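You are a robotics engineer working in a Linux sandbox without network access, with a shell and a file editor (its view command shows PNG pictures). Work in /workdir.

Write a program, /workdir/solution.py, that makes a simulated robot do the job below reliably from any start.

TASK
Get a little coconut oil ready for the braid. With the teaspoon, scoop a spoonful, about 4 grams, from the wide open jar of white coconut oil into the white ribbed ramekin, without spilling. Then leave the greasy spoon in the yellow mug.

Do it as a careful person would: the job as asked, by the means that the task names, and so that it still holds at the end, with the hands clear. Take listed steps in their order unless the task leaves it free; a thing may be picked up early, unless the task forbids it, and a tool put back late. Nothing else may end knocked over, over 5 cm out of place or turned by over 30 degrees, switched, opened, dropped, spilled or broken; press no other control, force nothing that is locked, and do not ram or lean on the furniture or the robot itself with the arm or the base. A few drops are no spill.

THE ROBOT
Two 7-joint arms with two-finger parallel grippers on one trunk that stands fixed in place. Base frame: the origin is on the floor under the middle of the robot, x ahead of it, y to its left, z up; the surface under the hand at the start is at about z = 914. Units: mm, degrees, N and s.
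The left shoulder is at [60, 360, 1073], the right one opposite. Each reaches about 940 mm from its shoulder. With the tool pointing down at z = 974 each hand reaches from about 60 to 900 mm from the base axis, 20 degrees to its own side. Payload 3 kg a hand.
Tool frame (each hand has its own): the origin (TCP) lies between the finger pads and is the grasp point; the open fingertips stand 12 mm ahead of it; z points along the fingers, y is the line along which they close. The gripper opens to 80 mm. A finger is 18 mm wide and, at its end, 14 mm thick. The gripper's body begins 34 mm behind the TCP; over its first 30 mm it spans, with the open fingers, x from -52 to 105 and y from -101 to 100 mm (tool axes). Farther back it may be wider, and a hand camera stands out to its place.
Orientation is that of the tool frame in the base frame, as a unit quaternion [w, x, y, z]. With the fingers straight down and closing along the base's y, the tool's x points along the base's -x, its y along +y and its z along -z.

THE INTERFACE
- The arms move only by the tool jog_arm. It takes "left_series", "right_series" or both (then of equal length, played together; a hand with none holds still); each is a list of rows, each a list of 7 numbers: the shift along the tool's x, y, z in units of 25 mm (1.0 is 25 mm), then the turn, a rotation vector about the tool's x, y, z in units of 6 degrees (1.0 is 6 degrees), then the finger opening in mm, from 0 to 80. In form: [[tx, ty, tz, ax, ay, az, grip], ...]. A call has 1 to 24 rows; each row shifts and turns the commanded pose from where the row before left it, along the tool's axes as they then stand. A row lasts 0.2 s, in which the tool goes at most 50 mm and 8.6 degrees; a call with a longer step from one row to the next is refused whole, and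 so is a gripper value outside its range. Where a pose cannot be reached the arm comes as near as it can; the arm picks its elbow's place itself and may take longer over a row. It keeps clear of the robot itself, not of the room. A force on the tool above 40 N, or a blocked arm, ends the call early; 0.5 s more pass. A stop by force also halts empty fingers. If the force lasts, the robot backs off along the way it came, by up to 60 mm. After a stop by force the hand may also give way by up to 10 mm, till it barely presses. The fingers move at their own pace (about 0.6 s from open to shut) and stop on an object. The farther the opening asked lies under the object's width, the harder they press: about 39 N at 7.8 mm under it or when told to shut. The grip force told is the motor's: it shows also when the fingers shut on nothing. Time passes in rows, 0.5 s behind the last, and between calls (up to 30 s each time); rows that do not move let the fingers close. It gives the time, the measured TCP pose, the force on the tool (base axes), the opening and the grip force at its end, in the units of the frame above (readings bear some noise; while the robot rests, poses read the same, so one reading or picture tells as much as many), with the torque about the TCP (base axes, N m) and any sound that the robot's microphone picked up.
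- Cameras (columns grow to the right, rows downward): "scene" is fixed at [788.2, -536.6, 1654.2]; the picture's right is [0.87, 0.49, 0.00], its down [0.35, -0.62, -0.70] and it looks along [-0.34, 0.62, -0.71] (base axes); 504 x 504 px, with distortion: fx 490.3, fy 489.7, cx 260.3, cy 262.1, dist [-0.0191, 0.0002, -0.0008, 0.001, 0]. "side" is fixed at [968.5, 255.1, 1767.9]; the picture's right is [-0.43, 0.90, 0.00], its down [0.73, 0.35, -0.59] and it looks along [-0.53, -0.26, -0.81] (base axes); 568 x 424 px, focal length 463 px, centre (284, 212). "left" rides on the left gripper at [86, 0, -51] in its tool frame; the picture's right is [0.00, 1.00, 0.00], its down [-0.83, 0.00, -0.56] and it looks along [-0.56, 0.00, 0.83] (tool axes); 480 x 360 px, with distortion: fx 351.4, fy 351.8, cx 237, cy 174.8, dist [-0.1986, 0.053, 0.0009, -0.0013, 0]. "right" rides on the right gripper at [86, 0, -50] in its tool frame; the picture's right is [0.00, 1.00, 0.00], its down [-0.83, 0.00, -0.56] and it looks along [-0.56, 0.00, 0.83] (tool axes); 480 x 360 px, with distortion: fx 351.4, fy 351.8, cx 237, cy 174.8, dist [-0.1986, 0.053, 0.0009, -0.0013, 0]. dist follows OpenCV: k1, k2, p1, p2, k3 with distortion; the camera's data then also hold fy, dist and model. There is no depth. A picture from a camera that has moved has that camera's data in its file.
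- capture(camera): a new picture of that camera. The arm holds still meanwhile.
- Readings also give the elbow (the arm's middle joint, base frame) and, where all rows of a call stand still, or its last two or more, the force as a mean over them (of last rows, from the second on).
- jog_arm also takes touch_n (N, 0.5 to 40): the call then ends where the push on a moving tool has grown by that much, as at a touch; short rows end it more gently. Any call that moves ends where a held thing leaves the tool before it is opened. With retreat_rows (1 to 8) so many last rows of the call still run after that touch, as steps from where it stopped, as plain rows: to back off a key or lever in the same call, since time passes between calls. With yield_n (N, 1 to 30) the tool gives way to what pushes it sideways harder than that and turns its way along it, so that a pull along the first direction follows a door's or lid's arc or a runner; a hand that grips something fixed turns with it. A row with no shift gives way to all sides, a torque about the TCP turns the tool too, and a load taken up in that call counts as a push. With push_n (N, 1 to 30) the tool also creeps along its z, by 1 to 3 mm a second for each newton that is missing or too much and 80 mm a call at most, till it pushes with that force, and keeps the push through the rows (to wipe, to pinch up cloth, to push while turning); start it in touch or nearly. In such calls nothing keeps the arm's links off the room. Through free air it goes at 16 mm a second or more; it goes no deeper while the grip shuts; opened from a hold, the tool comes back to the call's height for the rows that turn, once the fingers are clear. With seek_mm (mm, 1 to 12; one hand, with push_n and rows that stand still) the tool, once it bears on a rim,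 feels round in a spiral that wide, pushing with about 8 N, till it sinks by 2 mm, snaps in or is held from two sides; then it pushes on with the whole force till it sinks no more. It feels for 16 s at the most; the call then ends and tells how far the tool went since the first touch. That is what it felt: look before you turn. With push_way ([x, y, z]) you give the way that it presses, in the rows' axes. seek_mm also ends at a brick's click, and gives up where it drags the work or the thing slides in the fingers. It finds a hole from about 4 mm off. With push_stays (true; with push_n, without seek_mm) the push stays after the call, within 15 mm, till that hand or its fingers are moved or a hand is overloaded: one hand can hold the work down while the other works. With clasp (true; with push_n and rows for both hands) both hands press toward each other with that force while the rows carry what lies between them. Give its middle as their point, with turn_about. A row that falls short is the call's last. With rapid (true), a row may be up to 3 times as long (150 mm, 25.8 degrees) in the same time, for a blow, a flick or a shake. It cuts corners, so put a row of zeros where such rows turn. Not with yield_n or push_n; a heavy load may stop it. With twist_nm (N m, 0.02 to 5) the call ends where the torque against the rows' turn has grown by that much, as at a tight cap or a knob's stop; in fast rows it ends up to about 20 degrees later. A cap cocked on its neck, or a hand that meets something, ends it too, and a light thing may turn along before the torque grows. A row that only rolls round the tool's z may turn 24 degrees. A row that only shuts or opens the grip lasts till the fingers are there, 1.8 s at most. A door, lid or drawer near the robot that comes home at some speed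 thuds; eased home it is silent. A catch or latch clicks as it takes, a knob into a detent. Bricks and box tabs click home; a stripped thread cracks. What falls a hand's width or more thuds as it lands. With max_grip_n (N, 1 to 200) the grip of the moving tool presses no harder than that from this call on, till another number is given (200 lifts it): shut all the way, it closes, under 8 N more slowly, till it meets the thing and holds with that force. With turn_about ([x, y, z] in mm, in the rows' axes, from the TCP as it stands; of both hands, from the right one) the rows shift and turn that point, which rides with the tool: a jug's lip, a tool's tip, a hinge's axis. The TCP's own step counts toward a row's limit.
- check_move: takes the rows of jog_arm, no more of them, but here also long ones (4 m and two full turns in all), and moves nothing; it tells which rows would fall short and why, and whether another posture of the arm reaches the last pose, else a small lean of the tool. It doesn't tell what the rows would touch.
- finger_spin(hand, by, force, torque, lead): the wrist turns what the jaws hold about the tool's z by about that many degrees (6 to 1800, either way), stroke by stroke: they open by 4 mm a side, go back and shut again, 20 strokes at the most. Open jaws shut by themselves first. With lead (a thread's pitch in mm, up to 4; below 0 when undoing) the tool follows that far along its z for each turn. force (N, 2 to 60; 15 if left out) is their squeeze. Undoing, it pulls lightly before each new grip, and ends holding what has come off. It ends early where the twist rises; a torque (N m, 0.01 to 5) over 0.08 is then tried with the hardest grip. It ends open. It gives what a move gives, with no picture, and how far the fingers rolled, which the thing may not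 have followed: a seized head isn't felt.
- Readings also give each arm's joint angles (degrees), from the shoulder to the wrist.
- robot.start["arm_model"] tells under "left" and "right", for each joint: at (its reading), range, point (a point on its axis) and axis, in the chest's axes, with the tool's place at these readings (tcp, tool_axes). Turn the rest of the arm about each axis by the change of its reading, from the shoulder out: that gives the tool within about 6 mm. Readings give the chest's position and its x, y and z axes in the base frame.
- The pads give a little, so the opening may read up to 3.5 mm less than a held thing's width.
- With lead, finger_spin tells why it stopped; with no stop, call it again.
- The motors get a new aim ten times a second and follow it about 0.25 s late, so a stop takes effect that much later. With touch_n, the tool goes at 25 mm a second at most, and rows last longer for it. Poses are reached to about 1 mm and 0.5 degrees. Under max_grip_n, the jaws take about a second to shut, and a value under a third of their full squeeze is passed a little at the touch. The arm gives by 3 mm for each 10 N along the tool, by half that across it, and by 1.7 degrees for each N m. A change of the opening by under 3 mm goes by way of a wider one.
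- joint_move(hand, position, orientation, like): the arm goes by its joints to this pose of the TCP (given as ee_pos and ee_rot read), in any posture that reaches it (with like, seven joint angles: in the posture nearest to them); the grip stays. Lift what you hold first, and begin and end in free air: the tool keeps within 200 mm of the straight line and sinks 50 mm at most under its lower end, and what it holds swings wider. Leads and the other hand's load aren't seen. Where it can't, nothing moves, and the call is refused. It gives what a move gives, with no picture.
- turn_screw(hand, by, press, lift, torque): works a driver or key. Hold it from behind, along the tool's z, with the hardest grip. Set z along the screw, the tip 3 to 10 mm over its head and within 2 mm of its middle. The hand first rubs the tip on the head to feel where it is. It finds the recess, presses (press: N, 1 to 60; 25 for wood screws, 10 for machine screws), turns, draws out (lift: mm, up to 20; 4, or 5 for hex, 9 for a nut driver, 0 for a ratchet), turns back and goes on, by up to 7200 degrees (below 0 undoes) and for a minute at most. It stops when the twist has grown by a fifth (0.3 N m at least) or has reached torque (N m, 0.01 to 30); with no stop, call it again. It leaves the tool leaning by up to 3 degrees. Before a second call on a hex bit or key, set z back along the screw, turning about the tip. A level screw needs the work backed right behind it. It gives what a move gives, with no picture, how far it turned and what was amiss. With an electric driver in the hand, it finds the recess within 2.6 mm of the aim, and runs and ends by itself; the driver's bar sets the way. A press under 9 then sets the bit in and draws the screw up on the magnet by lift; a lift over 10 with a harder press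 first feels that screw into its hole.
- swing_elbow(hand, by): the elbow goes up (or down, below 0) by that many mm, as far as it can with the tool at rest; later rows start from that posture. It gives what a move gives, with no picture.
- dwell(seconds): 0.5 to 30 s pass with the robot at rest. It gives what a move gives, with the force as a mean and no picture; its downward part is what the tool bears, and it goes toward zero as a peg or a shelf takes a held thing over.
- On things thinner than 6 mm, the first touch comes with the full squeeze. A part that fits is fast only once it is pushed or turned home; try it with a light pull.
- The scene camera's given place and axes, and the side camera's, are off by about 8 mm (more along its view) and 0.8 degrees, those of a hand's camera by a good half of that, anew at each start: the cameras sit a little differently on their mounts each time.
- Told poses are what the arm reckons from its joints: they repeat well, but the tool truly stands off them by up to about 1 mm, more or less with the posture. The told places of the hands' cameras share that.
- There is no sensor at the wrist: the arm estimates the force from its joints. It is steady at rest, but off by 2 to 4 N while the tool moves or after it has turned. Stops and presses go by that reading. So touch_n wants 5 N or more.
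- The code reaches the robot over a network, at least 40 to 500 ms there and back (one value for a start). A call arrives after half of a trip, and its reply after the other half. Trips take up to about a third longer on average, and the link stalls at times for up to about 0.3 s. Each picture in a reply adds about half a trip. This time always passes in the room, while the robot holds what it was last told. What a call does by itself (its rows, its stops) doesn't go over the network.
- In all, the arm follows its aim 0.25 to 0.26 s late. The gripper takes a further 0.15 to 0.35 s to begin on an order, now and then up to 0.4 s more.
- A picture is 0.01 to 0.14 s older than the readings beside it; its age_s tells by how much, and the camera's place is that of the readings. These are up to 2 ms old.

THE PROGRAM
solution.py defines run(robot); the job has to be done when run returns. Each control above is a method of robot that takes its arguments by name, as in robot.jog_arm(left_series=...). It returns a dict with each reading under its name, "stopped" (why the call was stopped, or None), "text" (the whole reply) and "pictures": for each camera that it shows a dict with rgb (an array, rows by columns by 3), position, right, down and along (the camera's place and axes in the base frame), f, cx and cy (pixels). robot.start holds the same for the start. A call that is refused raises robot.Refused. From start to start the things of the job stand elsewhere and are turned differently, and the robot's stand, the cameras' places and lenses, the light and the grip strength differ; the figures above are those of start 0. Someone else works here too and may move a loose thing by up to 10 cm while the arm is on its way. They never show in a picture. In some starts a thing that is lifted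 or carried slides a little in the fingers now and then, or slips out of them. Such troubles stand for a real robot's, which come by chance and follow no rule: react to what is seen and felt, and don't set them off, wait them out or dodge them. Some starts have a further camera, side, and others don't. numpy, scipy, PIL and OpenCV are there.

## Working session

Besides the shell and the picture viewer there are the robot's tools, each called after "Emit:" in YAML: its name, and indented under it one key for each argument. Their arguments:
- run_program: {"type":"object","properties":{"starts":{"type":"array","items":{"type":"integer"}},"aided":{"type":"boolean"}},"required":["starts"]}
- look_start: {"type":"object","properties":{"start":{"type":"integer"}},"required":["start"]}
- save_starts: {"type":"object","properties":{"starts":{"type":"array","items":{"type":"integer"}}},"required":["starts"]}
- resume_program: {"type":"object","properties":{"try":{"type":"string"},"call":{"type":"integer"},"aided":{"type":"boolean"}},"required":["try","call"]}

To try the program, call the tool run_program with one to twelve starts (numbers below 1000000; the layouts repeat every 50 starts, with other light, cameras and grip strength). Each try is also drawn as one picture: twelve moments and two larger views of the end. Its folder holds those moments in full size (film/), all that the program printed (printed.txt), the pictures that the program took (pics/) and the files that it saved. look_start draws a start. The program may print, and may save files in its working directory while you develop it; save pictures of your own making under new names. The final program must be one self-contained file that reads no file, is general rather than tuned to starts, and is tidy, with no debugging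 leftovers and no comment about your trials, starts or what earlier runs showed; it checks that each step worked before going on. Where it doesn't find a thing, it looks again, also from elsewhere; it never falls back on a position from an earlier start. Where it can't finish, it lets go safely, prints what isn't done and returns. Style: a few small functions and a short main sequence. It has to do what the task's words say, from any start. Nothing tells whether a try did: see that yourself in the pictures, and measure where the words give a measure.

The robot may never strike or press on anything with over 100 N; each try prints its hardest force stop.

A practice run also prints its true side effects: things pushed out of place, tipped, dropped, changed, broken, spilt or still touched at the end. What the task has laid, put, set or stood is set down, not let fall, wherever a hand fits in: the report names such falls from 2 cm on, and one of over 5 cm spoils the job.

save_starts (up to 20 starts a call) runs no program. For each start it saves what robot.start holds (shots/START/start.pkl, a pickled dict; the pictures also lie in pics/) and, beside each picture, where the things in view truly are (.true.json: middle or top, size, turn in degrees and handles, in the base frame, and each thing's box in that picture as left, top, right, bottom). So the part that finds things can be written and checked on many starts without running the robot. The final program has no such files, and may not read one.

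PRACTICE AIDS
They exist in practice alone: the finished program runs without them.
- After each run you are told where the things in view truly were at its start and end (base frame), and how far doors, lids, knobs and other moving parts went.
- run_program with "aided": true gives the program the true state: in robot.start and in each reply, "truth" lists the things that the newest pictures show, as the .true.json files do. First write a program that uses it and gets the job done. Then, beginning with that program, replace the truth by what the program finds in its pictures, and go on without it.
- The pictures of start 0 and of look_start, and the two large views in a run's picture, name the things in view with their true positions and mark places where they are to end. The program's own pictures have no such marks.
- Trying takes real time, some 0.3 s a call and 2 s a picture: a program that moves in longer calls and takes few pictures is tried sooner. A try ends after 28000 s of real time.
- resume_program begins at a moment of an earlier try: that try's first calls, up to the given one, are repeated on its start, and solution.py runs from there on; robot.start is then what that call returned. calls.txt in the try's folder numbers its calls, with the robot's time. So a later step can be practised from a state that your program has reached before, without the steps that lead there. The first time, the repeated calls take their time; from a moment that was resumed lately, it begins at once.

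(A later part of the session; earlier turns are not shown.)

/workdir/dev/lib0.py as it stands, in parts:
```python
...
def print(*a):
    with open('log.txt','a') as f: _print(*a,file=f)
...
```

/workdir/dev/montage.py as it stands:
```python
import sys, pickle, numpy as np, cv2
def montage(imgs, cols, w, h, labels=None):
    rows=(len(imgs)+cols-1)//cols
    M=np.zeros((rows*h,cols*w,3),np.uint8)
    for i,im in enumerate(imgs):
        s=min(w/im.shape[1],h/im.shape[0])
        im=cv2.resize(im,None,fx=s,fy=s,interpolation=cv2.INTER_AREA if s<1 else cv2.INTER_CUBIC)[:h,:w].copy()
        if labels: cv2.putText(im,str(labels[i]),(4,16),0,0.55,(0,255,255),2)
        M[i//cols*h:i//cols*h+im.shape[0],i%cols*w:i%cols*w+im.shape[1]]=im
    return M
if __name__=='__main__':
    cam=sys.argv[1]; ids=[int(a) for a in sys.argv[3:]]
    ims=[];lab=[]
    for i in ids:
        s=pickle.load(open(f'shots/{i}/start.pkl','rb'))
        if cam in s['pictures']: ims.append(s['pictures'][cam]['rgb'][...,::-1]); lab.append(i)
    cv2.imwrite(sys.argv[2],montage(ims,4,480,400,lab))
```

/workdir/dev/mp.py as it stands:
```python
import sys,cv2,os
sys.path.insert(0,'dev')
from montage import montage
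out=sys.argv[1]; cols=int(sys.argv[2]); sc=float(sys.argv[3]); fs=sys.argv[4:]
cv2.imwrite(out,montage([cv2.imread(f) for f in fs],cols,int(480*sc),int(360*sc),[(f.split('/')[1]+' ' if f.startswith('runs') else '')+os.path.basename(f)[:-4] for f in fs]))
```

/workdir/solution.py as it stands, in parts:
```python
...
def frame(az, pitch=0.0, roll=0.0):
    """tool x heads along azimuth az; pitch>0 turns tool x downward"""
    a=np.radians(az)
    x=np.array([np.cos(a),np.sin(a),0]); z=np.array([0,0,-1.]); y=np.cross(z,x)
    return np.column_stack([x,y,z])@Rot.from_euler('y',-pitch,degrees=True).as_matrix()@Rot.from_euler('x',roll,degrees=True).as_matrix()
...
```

View /workdir/tmp/m.png

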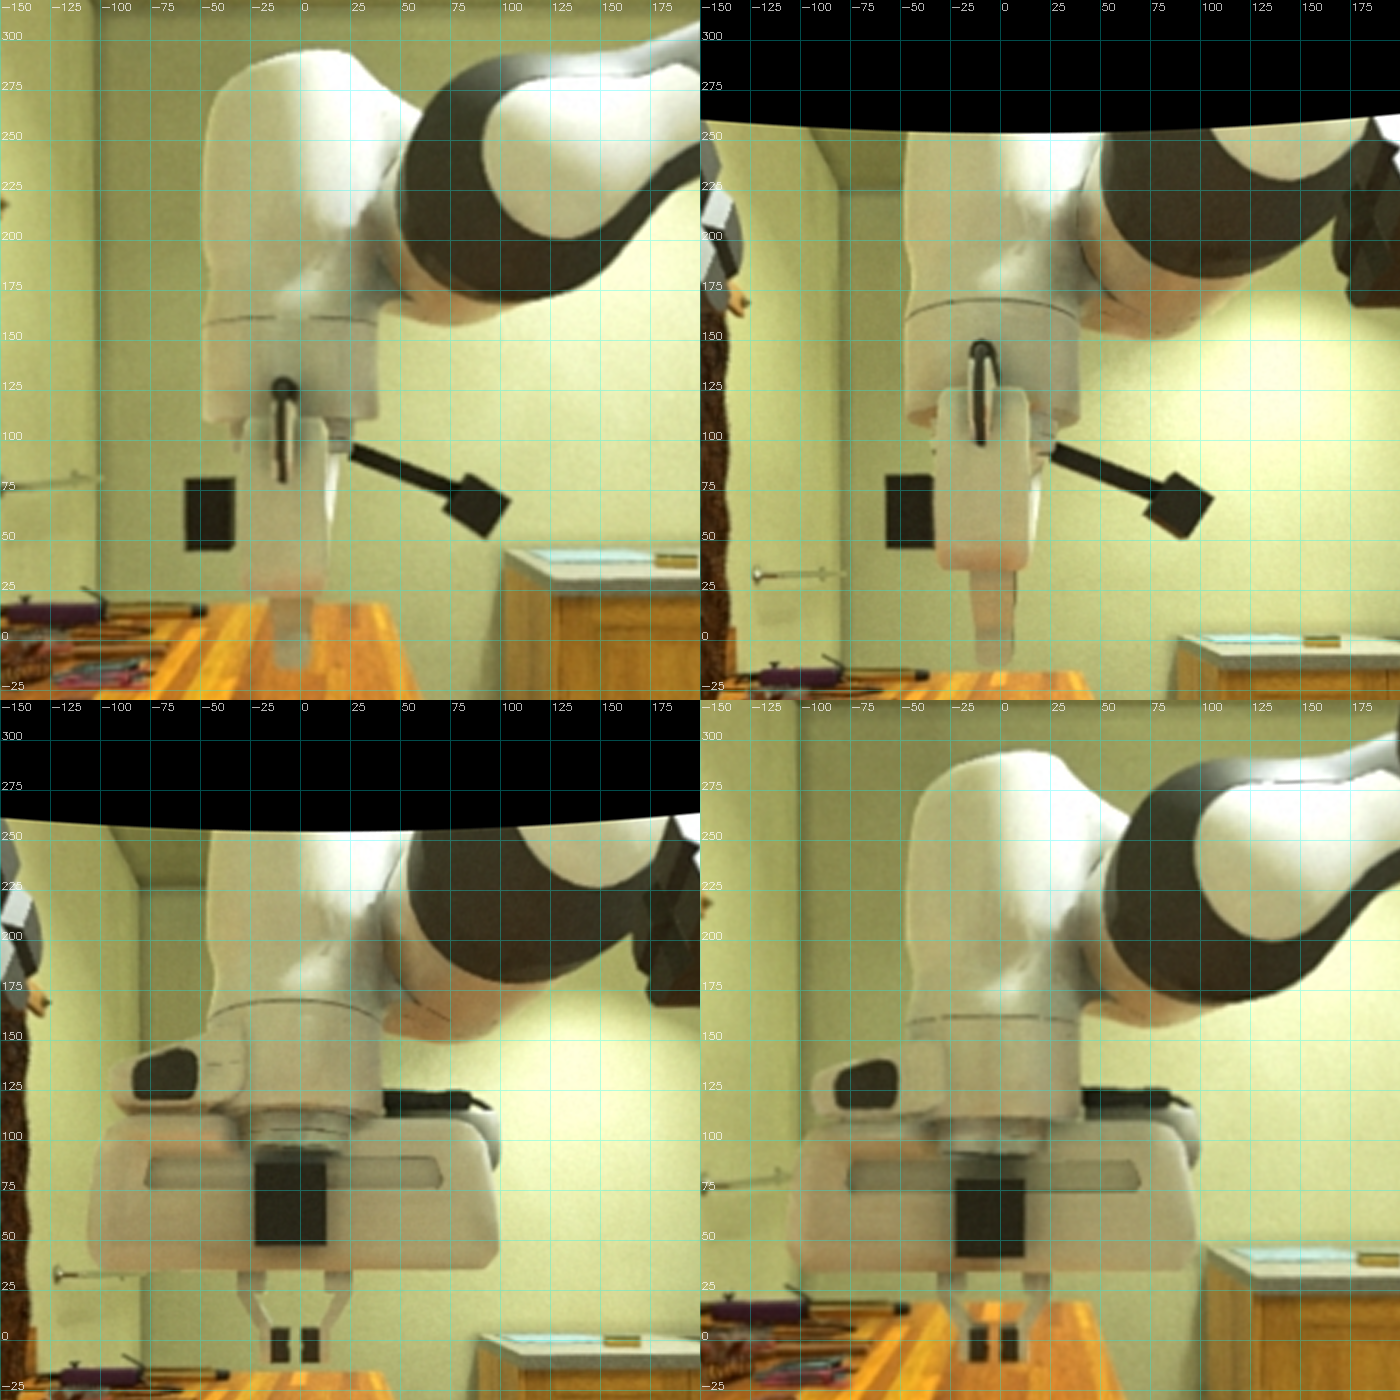

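```bash
mkdir -p /workdir/src && cd /workdir && cat > src/a_head.py <<'E'
"""Scoop a spoonful of coconut oil from the jar into the ramekin, then leave the spoon in the mug.

Lengths are in mm and angles in degrees. A pose is [x, y, z, heading, pitch]: its x axis points
along the heading, dipped by the pitch, and its z axis points down when the pitch is 0.
"""
from collections import namedtuple
from itertools import product

import cv2
import numpy as np
from scipy.ndimage import map_coordinates
from scipy.spatial.transform import Rotation

COUNTER = 914.0

# A vessel shows a pale disc (ring: its radius, level: its height) and fills a cylinder (bulk, top).
Vessel = namedtuple("Vessel", "name ring level bulk top")
JAR = Vessel("jar", 39.0, COUNTER + 56, 43.0, COUNTER + 80)
RAMEKIN = Vessel("ramekin", 44.5, COUNTER + 45, 45.0, COUNTER + 46)
MUG = Vessel("mug", 38.0, COUNTER + 95, 77.0, COUNTER + 95)
MICROWAVE_TOP = COUNTER + 275

# The teaspoon along its length, bowl last: place, half width, height when it lies on its back.
SPOON_PROFILE = np.array([
    (-68, 2.0, 2.0), (-62, 4.0, 2.0), (-50, 4.2, 2.5), (-30, 3.7, 5.5), (-10, 2.8, 10.0),
    (0, 2.3, 12.0), (15, 2.0, 13.5), (21, 3.0, 13.0), (25, 8.0, 12.0), (31, 11.5, 10.5),
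    (42, 13.5, 9.0), (54, 12.0, 8.5), (63, 8.0, 9.0), (68, 2.0, 9.0)])
TIP = np.array([68.0, 0.0, -9.0])
BOWL = np.array([44.0, 0.0, -9.0])

# Balls (x, y, z, radius) that cover the hand, its camera and the last link, in the tool frame.
HAND_BALLS = np.array([(0, y, -55, 24) for y in range(-84, 85, 21)] + [
    (0, -80, -95, 30), (0, 80, -95, 30), (-38, 0, -62, 26), (93, 0, -67, 22), (55, 0, -85, 12),
    (0, 0, -140, 52), (0, 0, -240, 55)], float)


class Trouble(Exception):
    """The job cannot be carried on."""


class SpoonLost(Exception):
    """The spoon is not in the fingers as it should be, and has to be taken up anew."""


E
cat > src/b_geom.py <<'E'
# ---------------------------------------------------------------- geometry

def wrap(angle):
    return (angle + 180) % 360 - 180


def unit(vector):
    return vector / np.linalg.norm(vector, axis=-1, keepdims=True)


def direction(heading):
    angle = np.radians(heading)
    return np.stack([np.cos(angle), np.sin(angle), np.zeros_like(angle)], -1)


def axes(pose):
    angles = np.asarray(pose, float)[..., 3:5]
    return Rotation.from_euler("ZY", angles, degrees=True).as_matrix() * [1, -1, -1]


def place(pose, points):
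    """Points given in the frame of a pose, or of many poses, in the outer frame."""
    pose = np.asarray(pose, float)
    origin = pose[:3] if pose.ndim == 1 else pose[:, None, :3]
    return origin + np.asarray(points, float) @ np.swapaxes(axes(pose), -1, -2)


def pose_with(point, at, heading, pitch):
    """The pose that has its own point at the given place."""
    return np.r_[at - place([0, 0, 0, heading, pitch], point), heading, pitch]


def raised(pose, height):
    return pose + [0, 0, height, 0, 0]


def in_steps(poses, step, turn):
    """The way through the poses in short steps, without the first pose."""
    way = []
    for start, end in zip(poses, poses[1:]):
        change = end - start
        count = max(np.linalg.norm(change[:3]) / step, np.linalg.norm(change[3:]) / turn, 1)
        way.extend(np.linspace(start, end, int(np.ceil(count)) + 1)[1:])
    return way


def spoon_line(places):
    """Points on the spoon's middle line in its own frame, and its half width there."""
    half, height = (np.interp(places, SPOON_PROFILE[:, 0], SPOON_PROFILE[:, i]) for i in (1, 2))
    return np.stack([places, np.zeros_like(half), -height], -1), half


E
cat > src/c_arm.py <<'E'
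# ---------------------------------------------------------------- moving

class Arm:
    def __init__(self, robot, side, room):
        self.robot, self.side, self.room = robot, side, room
        self.sign = 1 if side == "left" else -1
        self.state = robot.start
        self.shoulder = np.add(self.state["chest position"], self.state["arm_model"][side]["point"][0])
        self.opening = 80.0
        self.hold = None

    def read(self, name):
        return np.array(self.state[f"{self.side}_{name}"], float)

    @property
    def rotation(self):
        return Rotation.from_quat(np.roll(self.read("ee_rot"), -1))

    def easy_heading(self, point):
        """The heading at which the last joint stands in the middle of its range."""
        x, y = self.shoulder[:2] - point[:2]
        return np.degrees(np.arctan2(y, x)) % 360 - 45 * self.sign

    @property
    def pose(self):
        point = self.read("ee_pos")
        heading, pitch, _ = self.rotation.as_euler("ZYX", degrees=True)
        wound = self.easy_heading(point) + self.sign * (self.read("joint angles")[6] + 45)
        return np.r_[point, wound + wrap(heading - wound), pitch]

    def balls(self, pose):
        """Balls that cover the hand, the wrist and the forearm, with the elbow up."""
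        along = axes(pose)[:, 2]
        back = self.shoulder - pose[:3]
        wrist = pose[:3] - 207 * along + 88 * unit(back - along * (back @ along))
        span = np.linalg.norm(wrist - self.shoulder)
        out = (wrist - self.shoulder) / span
        ahead = min((327 ** 2 - 393 ** 2 + span ** 2) / (2 * span), 327)
        elbow = self.shoulder + ahead * out + np.sqrt(327 ** 2 - ahead ** 2) * unit([0, 0, 1] - out * out[2])
        forearm = [np.r_[wrist + share * (elbow - wrist), 75] for share in (0, 0.25, 0.5, 0.75)]
        return np.vstack([forearm, np.c_[place(pose, HAND_BALLS[:, :3]), HAND_BALLS[:, 3]]])

    def stretch(self, pose):
        return np.linalg.norm(self.balls(pose)[0, :3] - self.shoulder)

    def tips(self, pose):
        """Balls that cover the fingers and the spoon in them."""
        half = self.opening / 2
        balls = [(0, side * y, z, 12) for side in (-1, 1) for y, z in ((half + 8, 2), (half + 20, -24))]
        balls = np.array(balls + (self.hold.balls() if self.hold else []), float)
        return np.c_[place(pose, balls[:, :3]), balls[:, 3]]

    def route(self, goal):
        """The lowest clear way from here to the goal."""
        start = self.pose
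        for floor in np.arange(min(start[2], goal[2]), 1360, 20):
            up, over = (raised(pose, max(floor - pose[2], 0)) for pose in (start, goal))
            gaps = [self.room.gap(np.vstack([self.balls(pose), self.tips(pose)]))
                    for pose in [start, goal, *in_steps([up, over], 20, 10)]]
            if min(gaps[2:]) >= min(12, max(min(gaps[:2]), 4)):
                break
        return [pose for pose, end in ((up, start), (over, goal)) if pose[2] > end[2]] + [goal]

    def rows(self, way):
        point, rotation, rows = self.read("ee_pos"), self.rotation, []
        for pose in way:
            aim = Rotation.from_matrix(axes(pose))
            shift = rotation.inv().apply(pose[:3] - point) / 25
            turn = (rotation.inv() * aim).as_rotvec(degrees=True) / 6
            rows.append(np.r_[shift, turn, self.opening].tolist())
            point, rotation = pose[:3], aim
        return rows

    def reaches(self, poses):
        rows = self.rows(in_steps([self.pose, *poses], 500, 60))[:24]
        return f"{self.side} hand would fall short" not in self.robot.check_move(**{f"{self.side}_series": rows})

    def choose(self, options, tries=8):
        """Of (cost, poses, label) options, the clear and reachable one that is easiest: (poses, label)."""
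        ranked, heading = [], self.pose[3]
        for cost, poses, label in options:
            poses = np.array(poses, float)
            easy = self.easy_heading(poses[0])
            twist = wrap(poses[0, 3] - easy)
            poses[:, 3] += easy + twist - poses[0, 3]
            balls = np.array([self.balls(pose) for pose in poses])
            gap = self.room.gap(np.vstack(balls))
            stretch = np.linalg.norm(balls[:, 0, :3] - self.shoulder, axis=1).max()
            if gap > 2 and stretch < 722:
                cost += (6 * max(20 - gap, 0) + 2 * max(stretch - 670, 0) + 2 * max(abs(twist) - 110, 0)
                         + 0.3 * abs(poses[0, 3] - heading))
                ranked.append((cost, poses, label))
        for _, poses, label in sorted(ranked, key=lambda option: option[0])[:tries]:
            if self.reaches([*self.route(poses[0]), *poses[1:]]):
                return poses, label
        return None, None

    def play(self, rows, **limits):
        """Run the rows; False if the arm was stopped."""
        for first in range(0, len(rows), 24):
            self.state = self.robot.jog_arm(**{f"{self.side}_series": rows[first:first + 24]}, **limits)
            if self.hold and (self.read("width") < 1.5 or "left the tool" in (self.state["stopped"] or "")):
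                raise SpoonLost
            if self.state["stopped"]:
                return False
        return True

    def follow(self, poses, step=35, turn=8, **limits):
        """Go through the poses; True if the last one was reached."""
        free = self.play(self.rows(in_steps([self.pose, *poses], step, turn)), **limits)
        return free and np.linalg.norm(self.pose[:3] - poses[-1][:3]) < 5

    def travel(self, goal):
        return self.follow(self.route(goal))

    def set_fingers(self, opening, **limits):
        self.opening = float(opening)
        self.play([[0, 0, 0, 0, 0, 0, self.opening]], **limits)


class Room:
    """Where the things stand."""

    def __init__(self):
        self.centres = {}
        self.microwave = -np.inf

    def gap(self, balls):
        """The least room between the balls and the vessels, the microwave or the counter."""
        x, y, z, radius = balls.T
        beside = [(np.hypot(x - at[0], y - at[1]) - vessel.bulk, vessel.top) for vessel, at in self.centres.items()]
        beside.append((np.maximum(y - self.microwave, 410 - x), MICROWAVE_TOP))
        gaps = [np.hypot(np.maximum(side, 0), np.maximum(z - top, 0)) for side, top in beside]
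        return (np.min([*gaps, z - COUNTER + 8], axis=0) - radius).min()


E
cat > dev/dbg0.py <<'E'
import json, time as _time
_print=print
def log(*a):
    with open('log.txt','a') as f: _print(*[np.round(v,1).tolist() if isinstance(v,np.ndarray) else round(float(v),2) if isinstance(v,(float,np.floating)) else v for v in a],file=f)
class Spy:
    def __init__(s,robot):
        s._r=robot; s.start=robot.start; s.Refused=robot.Refused; s.truth={}; s.n=0; s.t=0; s._note(robot.start)
    def _note(s,r):
        for t in r.get('truth',[]): s.truth[t['name']]=t
    def __getattr__(s,name):
        def call(**kw):
            r=getattr(s._r,name)(**kw); s._note(r); s.n+=1
            side='left' if 'left_series' in kw else 'right'
            if name=='jog_arm':
                s.t=r['time_s']
                q=r[side+'_ee_rot']; e=Rotation.from_quat([*q[1:],q[0]]).as_euler('ZYX',degrees=True)
                log(' ',s.n,side[0],r['time_s'],len(kw[side+'_series']),[round(v) for v in r[side+'_ee_pos']],[round(v) for v in e[:2]],'w',r[side+'_width'],'F',[round(v) for v in r[side+'_wrist_force']],'q',[round(v) for v in r[side+'_joint angles']],r['stopped'] or '',*[k for k in r if 'reach' in k])
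            elif name=='check_move':
                if 'fall short' in r['text']: log(' ',s.n,'check',r['text'][:200])
            return r
        return call
    def centre(s,v):
        t=s.truth[{'jar':'coconut oil jar','ramekin':'oil dish','mug':'mug'}[v.name]]; c=np.array(t['centre'][:2])
        return c-18.5*direction(float(t['yaw']))[:2] if v.name=='mug' else c
E
cat > dev/e11.py <<'E'
import pickle
def gaze(target,dist,heading,slant):
    return pose_with(np.array([86,0,-50.])+dist*np.array([-0.5624,0,0.8269]),np.array(target,float),heading,slant-34)
def run(robot):
    robot=Spy(robot); room=Room(); R=Arm(robot,'right',room); L=Arm(robot,'left',room); data=[]
    room.microwave=-345
    def snap(a,tag):
        r=robot.capture(camera=a.side)
        data.append(dict(tag=tag,side=a.side,pic=r['pictures'][a.side],pos=a.read('ee_pos'),rot=a.read('ee_rot'),width=a.read('width'),truth=dict(robot.truth)))
    for a in (L,R): data.append(dict(tag='start',side=a.side,pic=robot.start['pictures'][a.side],pos=a.read('ee_pos'),rot=a.read('ee_rot'),width=a.read('width'),truth=dict(robot.truth)))
    def park(a): a.travel(np.array([330,400*a.sign,1300,180,0.]))
    park(R)
    for a,y in ((L,270),(R,-110)):
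        for tgt,d,h,s in (((560,y,914),480,180,20),((640,y,914),440,180+90*a.sign,12)):
            a.travel(gaze(tgt,d,h,s)); snap(a,'survey')
        if a is L:
            for k in range(2):
                t=robot.truth['teaspoon']; sp=np.r_[t['centre'][:2],914,t['yaw'],0]
                g=np.r_[place(sp,[-17,0,-17]),sp[3],-35]
                poses,_=L.choose([(0,[raised(g,100)],0)])
                if poses is None: log('no hover'); break
                L.travel(poses[0]); snap(L,'hover')
            poses,_=L.choose([(0,[gaze(sp[:3],260,sp[3]+d,30)],0) for d in (-60,60)])
            if poses is not None: L.travel(poses[0]); snap(L,'side')
            park(L)
    for v in (JAR,RAMEKIN,MUG): room.centres[v]=robot.centre(v)
    if 'pizza key' in robot.truth: room.microwave=robot.truth['pizza key']['centre'][1]
    for v in (JAR,RAMEKIN,MUG):
        poses,_=R.choose([(3*s,[gaze([*room.centres[v],v.top],150,h,s)],0) for h in range(0,360,15) for s in (0,20,40)])
        if poses is None: log('no view',v.name); continue
        R.travel(poses[0]); snap(R,v.name)
    pickle.dump(data,open('data.pkl','wb'))
E
cat src/a_head.py src/b_geom.py src/c_arm.py dev/dbg0.py dev/e11.py > solution.py; python3 -c "import solution"
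```

```text
(no output)
```

Emit:
run_program:
  starts: [3]
  aided: true

```text
start 3: the program ran to its end; ended at 51 s after 29 calls; force stops 0; side effects: none; picture: runs/018_start3/film.png
truly, at the start (base frame, mm): teaspoon middle [636.0, 366.0, 921.0], turned -32.0 degrees; coconut oil jar middle [729.0, -105.0, 954.0], turned 101.0 degrees; oil dish middle [592.0, -136.0, 937.0], turned 75.0 degrees; mug middle [771.0, -292.0, 961.0], turned 50.0 degrees; pizza key middle [553.0, -398.0, 1092.0], slid to -0.0 (shut 0.0, open 2.0); potato key middle [574.0, -398.0, 1092.0], slid to -0.0 (shut 0.0, open 2.0); popcorn key middle [595.0, -398.0, 1092.0], slid to -0.0 (shut 0.0, open 2.0); veg key middle [553.0, -398.0, 1078.0], slid to -0.0 (shut 0.0, open 2.0); plate key middle [574.0, -398.0, 1078.0], slid to -0.0 (shut 0.0, open 2.0); drink key middle [595.0, -398.0, 1078.0], slid to -0.0 (shut 0.0, open 2.0); melt key middle [552.0, -398.0, 1064.0], slid to -0.0 (shut 0.0, open 2.0); soften key middle [574.0, -398.0, 1064.0], slid to -0.0 (shut 0.0, open 2.0); reheat key middle [595.0, -398.0, 1064.0], slid to -0.0 (shut 0.0, open 2.0); one minute key middle [552.0, -398.0, 1050.0], slid to -0.0 (shut 0.0, open 2.0); thirty second key middle [574.0, -398.0, 1050.0], slid to -0.0 (shut 0.0, open 2.0); ten second key middle [595.0, -398.0, 1050.0], slid to -0.0 (shut 0.0, open 2.0)
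truly, at the end (base frame, mm): teaspoon middle [636.0, 366.0, 921.0], turned -32.0 degrees; coconut oil jar middle [729.0, -105.0, 954.0], turned 101.0 degrees; oil dish middle [592.0, -136.0, 937.0], turned 75.0 degrees; mug middle [771.0, -292.0, 961.0], turned 50.0 degrees; microwave door middle [800.0, -411.0, 1055.0], turned to -0.0 degrees (shut 0.0, open 100.0); door release button middle [573.0, -396.0, 956.0], slid to -0.0 (shut 0.0, open 5.0); microwave middle [759.0, -569.0, 1049.0], turned 180.0 degrees; glass turntable middle [798.0, -575.0, 959.0], turned to 0.0 degrees (shut 0.0, open 360.0)
truly, parts that move: pizza key slides from 0 (shut) to 2 (open) mm: -0 at the start, -0 to -0 on the way, -0 at the end; potato key slides from 0 (shut) to 2 (open) mm: -0 at the start, -0 to -0 on the way, -0 at the end; popcorn key slides from 0 (shut) to 2 (open) mm: -0 at the start, -0 to -0 on the way, -0 at the end; veg key slides from 0 (shut) to 2 (open) mm: -0 at the start, -0 to -0 on the way, -0 at the end; plate key slides from 0 (shut) to 2 (open) mm: -0 at the start, -0 to -0 on the way, -0 at the end; drink key slides from 0 (shut) to 2 (open) mm: -0 at the start, -0 to -0 on the way, -0 at the end; melt key slides from 0 (shut) to 2 (open) mm: -0 at the start, -0 to -0 on the way, -0 at the end; soften key slides from 0 (shut) to 2 (open) mm: -0 at the start, -0 to -0 on the way, -0 at the end
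```

```bash
cd /workdir; d=$(ls -d runs/* | tail -1); cat $d/log.txt; ls $d; python3 dev/mp.py tmp/m.png 4 0.8 $(ls $d/pics/*.png | grep -v 000_)
```

```text
  1 r 3.0 7 [330, -399, 1300] [-180, 0] w 80.0 F [0, 1, 0] q [-1, -47, -4, 125, -3, 102, -4] 
  2 l 4.7 4 [465, 270, 1295] [180, -14] w 80.0 F [1, -2, 0] q [6, -14, 4, 99, 4, 109, 10] 
  4 l 8.6 12 [640, 238, 1264] [-89, -22] w 80.0 F [2, 0, 1] q [2, 5, 3, 86, 22, 88, 94] 
  7 l 15.3 24 [629, 325, 1116] [80, -30] w 80.0 F [-3, -4, -1] q [-2, 2, 15, 111, -33, 71, -75] 
  8 l 19.4 14 [623, 373, 1031] [-33, -35] w 80.0 F [-3, -4, 0] q [80, -28, -86, 140, -17, 15, -209] 
  11 l 21.5 1 [622, 376, 1031] [-32, -35] w 80.0 F [-2, -3, 0] q [80, -29, -86, 140, -18, 16, -208] 
  14 l 25.3 9 [678, 389, 1082] [28, -4] w 80.0 F [-5, -4, 0] q [120, -20, -116, 104, -23, 65, -140] 
  16 l 30.8 19 [331, 402, 1300] [180, 0] w 80.0 F [0, -2, 0] q [103, 63, -151, 122, 28, 114, -51] 
  17 r 33.6 10 [466, -111, 1295] [180, -14] w 80.0 F [-1, 1, 1] q [7, -4, 21, 88, 8, 108, 29] 
  19 r 38.2 12 [639, -78, 1265] [90, -22] w 80.0 F [1, -1, 2] q [7, 12, 15, 79, 18, 82, 110] 
  22 r 41.7 7 [739, -146, 1054] [105, -34] w 80.0 F [1, -2, 1] q [-1, 34, 14, 77, 27, 74, 78] 
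  25 r 44.8 4 [622, -166, 1020] [135, -34] w 80.0 F [1, 0, 0] q [-4, 23, 17, 97, 22, 81, 50] 
  28 r 50.4 17 [759, -263, 1070] [-90, -34] w 80.0 F [-2, 3, -1] q [3, 38, 21, 68, -44, 92, -64] 
calls.txt
data.pkl
film
film.png
log.txt
pics
printed.txt
solution.py
```

View /workdir/tmp/m.png

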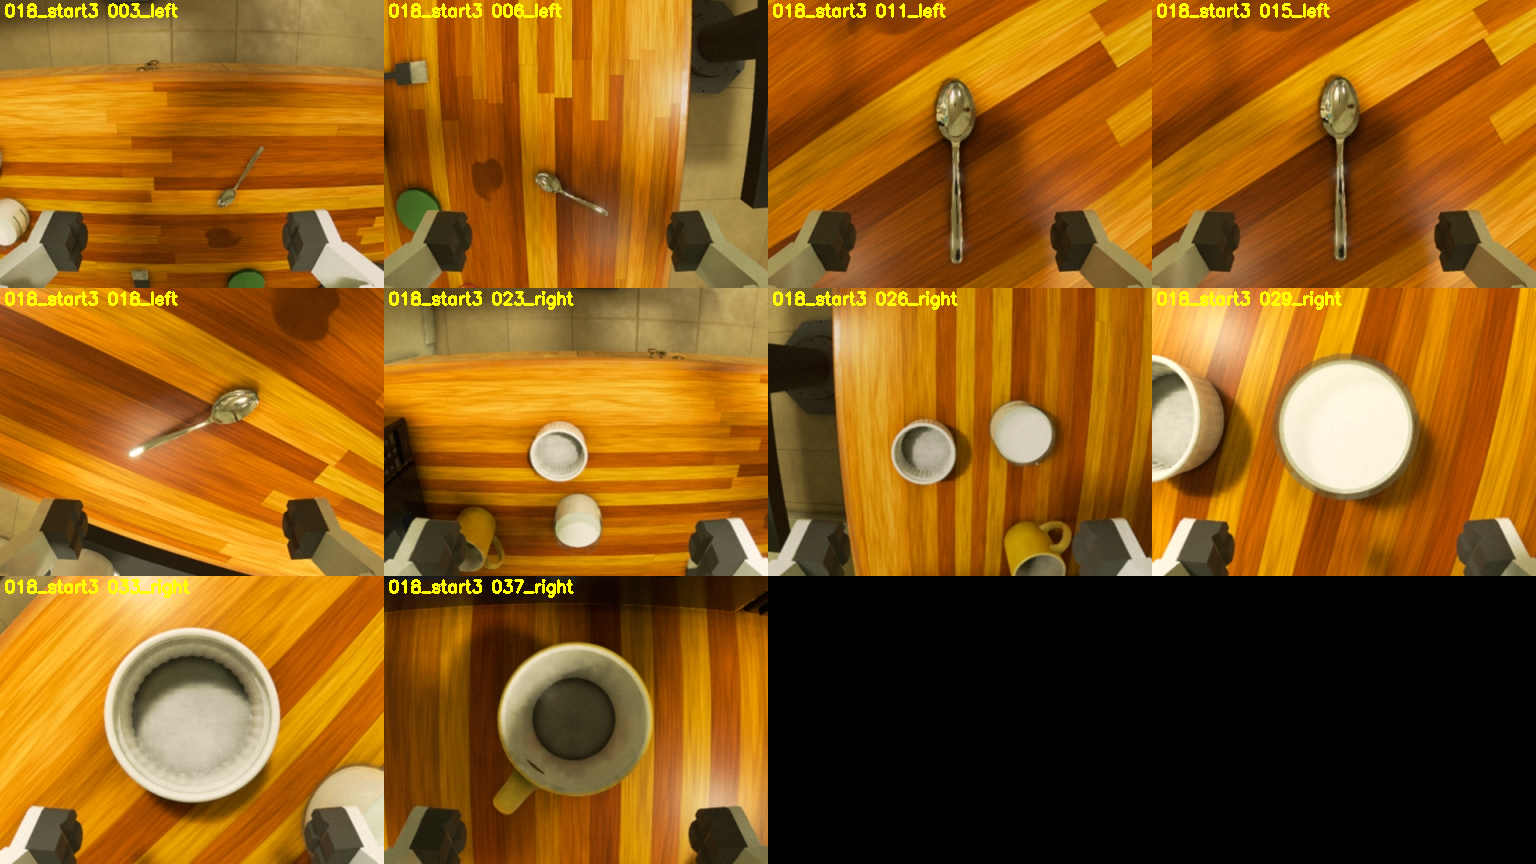

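```bash
cd /workdir && cat > dev/t3.py <<'E'
import re,sys,glob,numpy as np
exec(open('src/a_head.py').read()+open('src/b_geom.py').read())
def post(S,pose,n):
    A=axes(pose); along=A[:,2]; flange=pose[:3]-207*along; elbow=S
    for i in range(n):
        back=elbow-flange
        u=unit(back-along*(back@along)); wrist=flange+88*u
        span=np.linalg.norm(wrist-S); out=(wrist-S)/span
        ahead=min((327**2-393**2+span**2)/(2*span),327)
        elbow=S+ahead*out+np.sqrt(327**2-ahead**2)*unit([0,0,1]-out*out[2])
    return np.degrees(np.arctan2(u@A[:,1],u@A[:,0])),np.degrees(np.arccos(unit(wrist-elbow)@along)),span
for f in sys.argv[1:]:
  for l in open(f):
    m=re.match(r'\s+\d+ ([lr]) \S+ \d+ (\[.*?\]) (\[.*?\]).* q (\[.*?\])',l)
    if m:
        sg=1 if m[1]=='l' else -1; pose=np.array(eval(m[2])+eval(m[3]),float); q=eval(m[4]); S=np.array([60,360*sg,1073.])
        print(m[1],pose,q,[np.round(np.array(post(S,pose,n))*[sg,1,1]).tolist() for n in (1,3)])
E
python3 dev/t3.py runs/018_start3/log.txt
```

```text
r [ 330. -399. 1300. -180.    0.] [-1, -47, -4, 125, -3, 102, -4] [[-8.0, 114.0, 472.0], [-8.0, 114.0, 472.0]]
l [ 465.  270. 1295.  180.  -14.] [6, -14, 4, 99, 4, 109, 10] [[15.0, 121.0, 583.0], [12.0, 121.0, 583.0]]
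l [ 640.  238. 1264.  -89.  -22.] [2, 5, 3, 86, 22, 88, 94] [[109.0, 97.0, 620.0], [98.0, 97.0, 621.0]]
l [ 629.  325. 1116.   80.  -30.] [-2, 2, 15, 111, -33, 71, -75] [[-98.0, 81.0, 528.0], [-81.0, 81.0, 532.0]]
l [ 623.  373. 1031.  -33.  -35.] [80, -28, -86, 140, -17, 15, -209] [[138.0, 34.0, 401.0], [115.0, 34.0, 409.0]]
l [ 622.  376. 1031.  -32.  -35.] [80, -29, -86, 140, -18, 16, -208] [[139.0, 34.0, 399.0], [116.0, 33.0, 408.0]]
l [ 678.  389. 1082.   28.   -4.] [120, -20, -116, 104, -23, 65, -140] [[-155.0, 73.0, 559.0], [-154.0, 73.0, 559.0]]
l [ 331.  402. 1300.  180.    0.] [103, 63, -151, 122, 28, 114, -51] [[-9.0, 114.0, 472.0], [-9.0, 114.0, 472.0]]
r [ 466. -111. 1295.  180.  -14.] [7, -4, 21, 88, 8, 108, 29] [[36.0, 120.0, 618.0], [31.0, 120.0, 619.0]]
r [ 639.  -78. 1265.   90.  -22.] [7, 12, 15, 79, 18, 82, 110] [[120.0, 93.0, 644.0], [112.0, 93.0, 645.0]]
r [ 739. -146. 1054.  105.  -34.] [-1, 34, 14, 77, 27, 74, 78] [[91.0, 86.0, 647.0], [80.0, 86.0, 649.0]]
r [ 622. -166. 1020.  135.  -34.] [-4, 23, 17, 97, 22, 81, 50] [[65.0, 94.0, 588.0], [52.0, 94.0, 590.0]]
r [ 759. -263. 1070.  -90.  -34.] [3, 38, 21, 68, -44, 92, -64] [[-83.0, 96.0, 668.0], [-73.0, 96.0, 669.0]]
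```

```bash
cd /workdir && python3 - <<'E'
s=open('src/c_arm.py').read()
a=s.index('    def easy_heading'); b=s.index('    def tips')
s=s[:a]+'''    def unwound(self, pose, twist):
        """The pose's heading, counted so that turning toward it keeps the last joint in its range."""
        x, y = self.shoulder[:2] - pose[:2]
        heading = np.degrees(np.arctan2(y, x)) % 360 + self.sign * (twist - 45)
        return heading + wrap(pose[3] - heading)

    @property
    def pose(self):
        pose = np.r_[self.read("ee_pos"), self.rotation.as_euler("ZYX", degrees=True)[:2]]
        pose[3] = self.unwound(pose, self.read("joint angles")[6] + 45)
        return pose

    def posture(self, pose):
        """How the arm would stand for this pose, with its elbow up."""
        x, y, z = axes(pose).T
        flange, elbow = pose[:3] - 207 * z, self.shoulder
        for _ in range(3):
            offset = unit(np.cross(z, np.cross(elbow - flange, z)))
            wrist = flange + 88 * offset
            span = np.linalg.norm(wrist - self.shoulder)
            out = (wrist - self.shoulder) / span
            ahead = min((UPPER_ARM ** 2 - FOREARM ** 2 + span ** 2) / (2 * span), UPPER_ARM)
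            up = np.sqrt(UPPER_ARM ** 2 - ahead ** 2) * unit([0, 0, 1] - out * out[2])
            elbow = self.shoulder + ahead * out + up
        forearm = [np.r_[wrist + share * (elbow - wrist), 75] for share in (0, 0.25, 0.5, 0.75)]
        return Posture(balls=np.vstack([forearm, np.c_[place(pose, HAND_BALLS[:, :3]), HAND_BALLS[:, 3]]]),
                       twist=wrap(self.sign * np.degrees(np.arctan2(offset @ y, offset @ x)) + 45),
                       bend=np.degrees(np.arccos(unit(wrist - elbow) @ z)), span=span)

'''+s[b:]
s=s.replace("np.vstack([self.balls(pose), self.tips(pose)])","np.vstack([self.posture(pose).balls, self.tips(pose)])")
a=s.index('    def choose'); b=s.index('    def play')
s=s[:a]+'''    def effort(self, poses):
        """How near the poses bring the arm to things and to its limits; infinite if too near."""
        postures = [self.posture(pose) for pose in poses]
        gap = self.room.gap(np.vstack([p.balls for p in postures]))
        span, twist = max(p.span for p in postures), max(abs(p.twist) for p in postures)
        bend = min(p.bend for p in postures)
        if gap < 2 or span > 722 or twist > 155 or bend < 30:
            return np.inf
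        return np.maximum([20 - gap, span - 670, twist - 120, 55 - bend], 0) @ [6, 2, 2, 2]

    def choose(self, options):
        """The easiest of the (cost, poses, label) options that the arm can do, as (poses, label)."""
        ranked, heading = [], self.pose[3]
        for cost, poses, label in options:
            poses = np.array(poses, float)
            poses[:, 3] += self.unwound(poses[0], self.posture(poses[0]).twist) - poses[0, 3]
            ranked.append((cost + self.effort(poses) + 0.3 * abs(poses[0, 3] - heading), poses, label))
        for cost, poses, label in sorted(ranked, key=lambda option: option[0])[:8]:
            if np.isfinite(cost) and self.reaches([*self.route(poses[0]), *poses[1:]]):
                return poses, label
        return None, None

'''+s[b:]
open('src/c_arm.py','w').write(s)
s=open('src/a_head.py').read()
s=s.replace('''

class Trouble''','''UPPER_ARM, FOREARM = 327.0, 393.0
Posture = namedtuple("Posture", "balls twist bend span")


class Trouble''',1)
open('src/a_head.py','w').write(s)
s=open('src/b_geom.py').read()
s+='''class Hold(namedtuple("Hold", "point lean turn")):
    """A hold on the spoon: the TCP in the spoon's frame, and the hand's backward lean and turn."""

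    @classmethod
    def at(cls, along, lean, turn=0, height=None):
        """The hold whose fingertips reach just past the handle at this place along it."""
        height = -spoon_line(np.array([along - 8.0]))[0][0, 2] if height is None else height
        tips = [along, 0, max(height - 7, 1) + 9 * abs(np.sin(np.radians(lean)))]
        return cls(pose_with([0, 0, 12], tips, turn, -lean)[:3] * [1, -1, -1], lean, turn)

    def hand(self, spoon):
        pitch = spoon[4] * np.cos(np.radians(self.turn)) - self.lean
        return np.r_[place(spoon, self.point), spoon[3] + self.turn, pitch]

    def in_hand(self, points):
        hand = self.hand(np.zeros(5))
        return (place(np.zeros(5), points) - hand[:3]) @ axes(hand)

    def balls(self):
        line, half = spoon_line(np.linspace(-62, 58, 9))
        return np.c_[self.in_hand(line), half + 3].tolist()


'''
open('src/b_geom.py','w').write(s)
E
cat > dev/e12.py <<'E'
import pickle
DIP=False
def gaze(target,dist,heading,slant):
    return pose_with(np.array([86,0,-50.])+dist*np.array([-0.5624,0,0.8269]),np.array(target,float),heading,slant-34)
WORK=Hold.at(-10,35)
SCOOP=[(-10,96,50),(-12,61,55),(5,31,55),(20,26,51),(33,31,44),(33,46,33),(32,61,22),(31,76,15),(28,100,15)]
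WIPE=[(20,75,50),(20,24,70),(20,7,70),(-15,7,70),(-15,36,70),(0,75,60)]
STOW=[(5,120,65),(24,20,62)]
def stroke(hold,centre,path,heading):
    return [hold.hand(pose_with(TIP,np.r_[centre,COUNTER+z]+r*direction(heading),heading,p)) for r,z,p in path]
def strokes(hold,centre,path): return [(0,stroke(hold,centre,path,float(h)),h) for h in range(0,360,10)]
def run(robot):
    robot=Spy(robot); room=Room(); R=Arm(robot,'right',room); L=Arm(robot,'left',room); data=[]
    try: work(robot,room,L,R,data)
    except SpoonLost: log('LOST')
    finally: pickle.dump(data,open('data.pkl','wb'))
def work(robot,room,L,R,data):
    room.microwave=-345
    def snap(a,tag):
        r=robot.capture(camera=a.side)
        data.append(dict(tag=tag,side=a.side,pic=r['pictures'][a.side],pos=a.read('ee_pos'),rot=a.read('ee_rot'),width=a.read('width'),truth=dict(robot.truth),hold=a.hold and tuple(a.hold)))
    for a in (L,R): data.append(dict(tag='start',side=a.side,pic=robot.start['pictures'][a.side],pos=a.read('ee_pos'),rot=a.read('ee_rot'),width=a.read('width'),truth=dict(robot.truth)))
    def park(a): a.travel(np.array([330,400*a.sign,1300,180,0.]))
    def spoon():
        t=robot.truth['teaspoon']; return np.r_[t['centre'][:2],914,t['yaw'],0]
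    park(R)
    for x,s in ((520,15),(680,25)): L.travel(gaze((x,250,914),460,180,s)); snap(L,'survey')
    park(L)
    for x,s in ((480,15),(620,22),(760,30)): R.travel(gaze((x,-150,914),490,180,s)); snap(R,'survey')
    for v in (JAR,RAMEKIN,MUG): room.centres[v]=robot.centre(v)
    room.microwave=[t for n,t in robot.truth.items() if 'key' in n][0]['centre'][1]
    def jobs(a): return sum(min(a.effort(o[1]) for o in strokes(WORK,room.centres[v],p)) for v,p in ((JAR,SCOOP),(RAMEKIN,WIPE),(MUG,STOW)))
    def grasp(hold,sp): return [raised(hold.hand(sp),100),hold.hand(sp)]
    J={a:jobs(a) for a in (L,R)}; log('jobs',J[L],J[R])
    def pick(a,hold):
        sp=spoon(); poses,_=a.choose([(0,grasp(hold,sp),0)])
        if poses is None: return False
        a.opening=60.; a.travel(poses[0]); robot.dwell(seconds=1); snap(a,'hover')
        if np.abs(spoon()-sp).max()>3: return False
        a.opening=30.; a.follow([raised(poses[1],16)],step=25); a.follow([poses[1]],step=5,touch_n=6); a.set_fingers(0); a.hold=hold
        a.follow([raised(poses[1],20)]); snap(a,'held'); return True
    for k in range(6):
        sp=spoon()
        a=min((L,R),key=lambda a:J[a]+a.effort(grasp(WORK,sp))); log('direct',a.side,J[a]+a.effort(grasp(WORK,sp)))
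        if J[a]+a.effort(grasp(WORK,sp))<min(J.values())+200:
            park(L if a is R else R)
            if pick(a,WORK): break
            continue
        w=min((L,R),key=J.get)
        b,hold=min(product((L,R),[Hold.at(-10,l,t) for l in (0,20) for t in (0,180)]),key=lambda o:o[0].effort(grasp(o[1],sp))+(o[0] is not w)*20)
        park(L if b is R else R)
        if not pick(b,hold): continue
        opts=[]
        for x,y,h in product((530,590),range(-40,241,40),range(0,360,30)):
            s=np.array([x,y,914,h,0.]); line,half=spoon_line(np.linspace(-62,58,5))
            if room.gap(np.c_[place(raised(s,60),line),half])>40:
                opts.append((w.effort(grasp(WORK,s))+0.1*np.linalg.norm(s[:2]-room.centres[JAR])+0.1*np.linalg.norm(s[:2]-sp[:2]),[raised(hold.hand(s),20),raised(hold.hand(s),1)],s))
        poses,s=b.choose(opts); log('relay',b.side,hold,s)
        b.travel(poses[0]); b.follow([poses[1]],step=5,touch_n=6); b.hold=None; b.set_fingers(30); b.follow([raised(poses[1],80)])
    def look(v,tag):
        poses,_=a.choose([(2*s,[gaze([*room.centres[v],v.top],160,h,s)],0) for h in range(0,360,15) for s in (5,20,35)])
        a.travel(poses[0]); snap(a,tag); room.centres[v]=robot.centre(v)
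    look(JAR,'jar')
    poses,h=a.choose(strokes(a.hold,room.centres[JAR],SCOOP)); log('scoop',h)
    a.travel(poses[0]); snap(a,'prescoop')
    if DIP:
        a.follow(poses[1:2],step=12); a.follow(poses[2:],step=4.5,turn=3.5); snap(a,'load')
    look(RAMEKIN,'ramekin')
    poses,h=a.choose(strokes(a.hold,room.centres[RAMEKIN],WIPE)); log('wipe',h)
    a.travel(poses[0]); snap(a,'prewipe'); a.follow(poses[1:2],step=12); a.follow(poses[2:4],step=4); a.follow(poses[4:],step=12); snap(a,'postwipe')
    look(RAMEKIN,'ramekin2')
    look(MUG,'mug')
    poses,h=a.choose(strokes(a.hold,room.centres[MUG],STOW)); log('stow',h)
    a.travel(poses[0]); a.follow(poses[1:],step=12); log(robot.truth['teaspoon']); a.hold=None; a.set_fingers(20)
    p=poses[1].copy(); p[:3]=place(p,[0,0,-30]); a.follow([p,raised(p,80)],step=12); a.opening=80.
    look(MUG,'mug2'); log(robot.truth['teaspoon']); park(a)
E
cat src/a_head.py src/b_geom.py src/c_arm.py dev/dbg0.py dev/e12.py > solution.py; python3 -c "import solution; print(solution.WORK)"
```

```text
Hold(point=array([-16.88291724,  -0.        , -16.19201246]), lean=35, turn=0)
```

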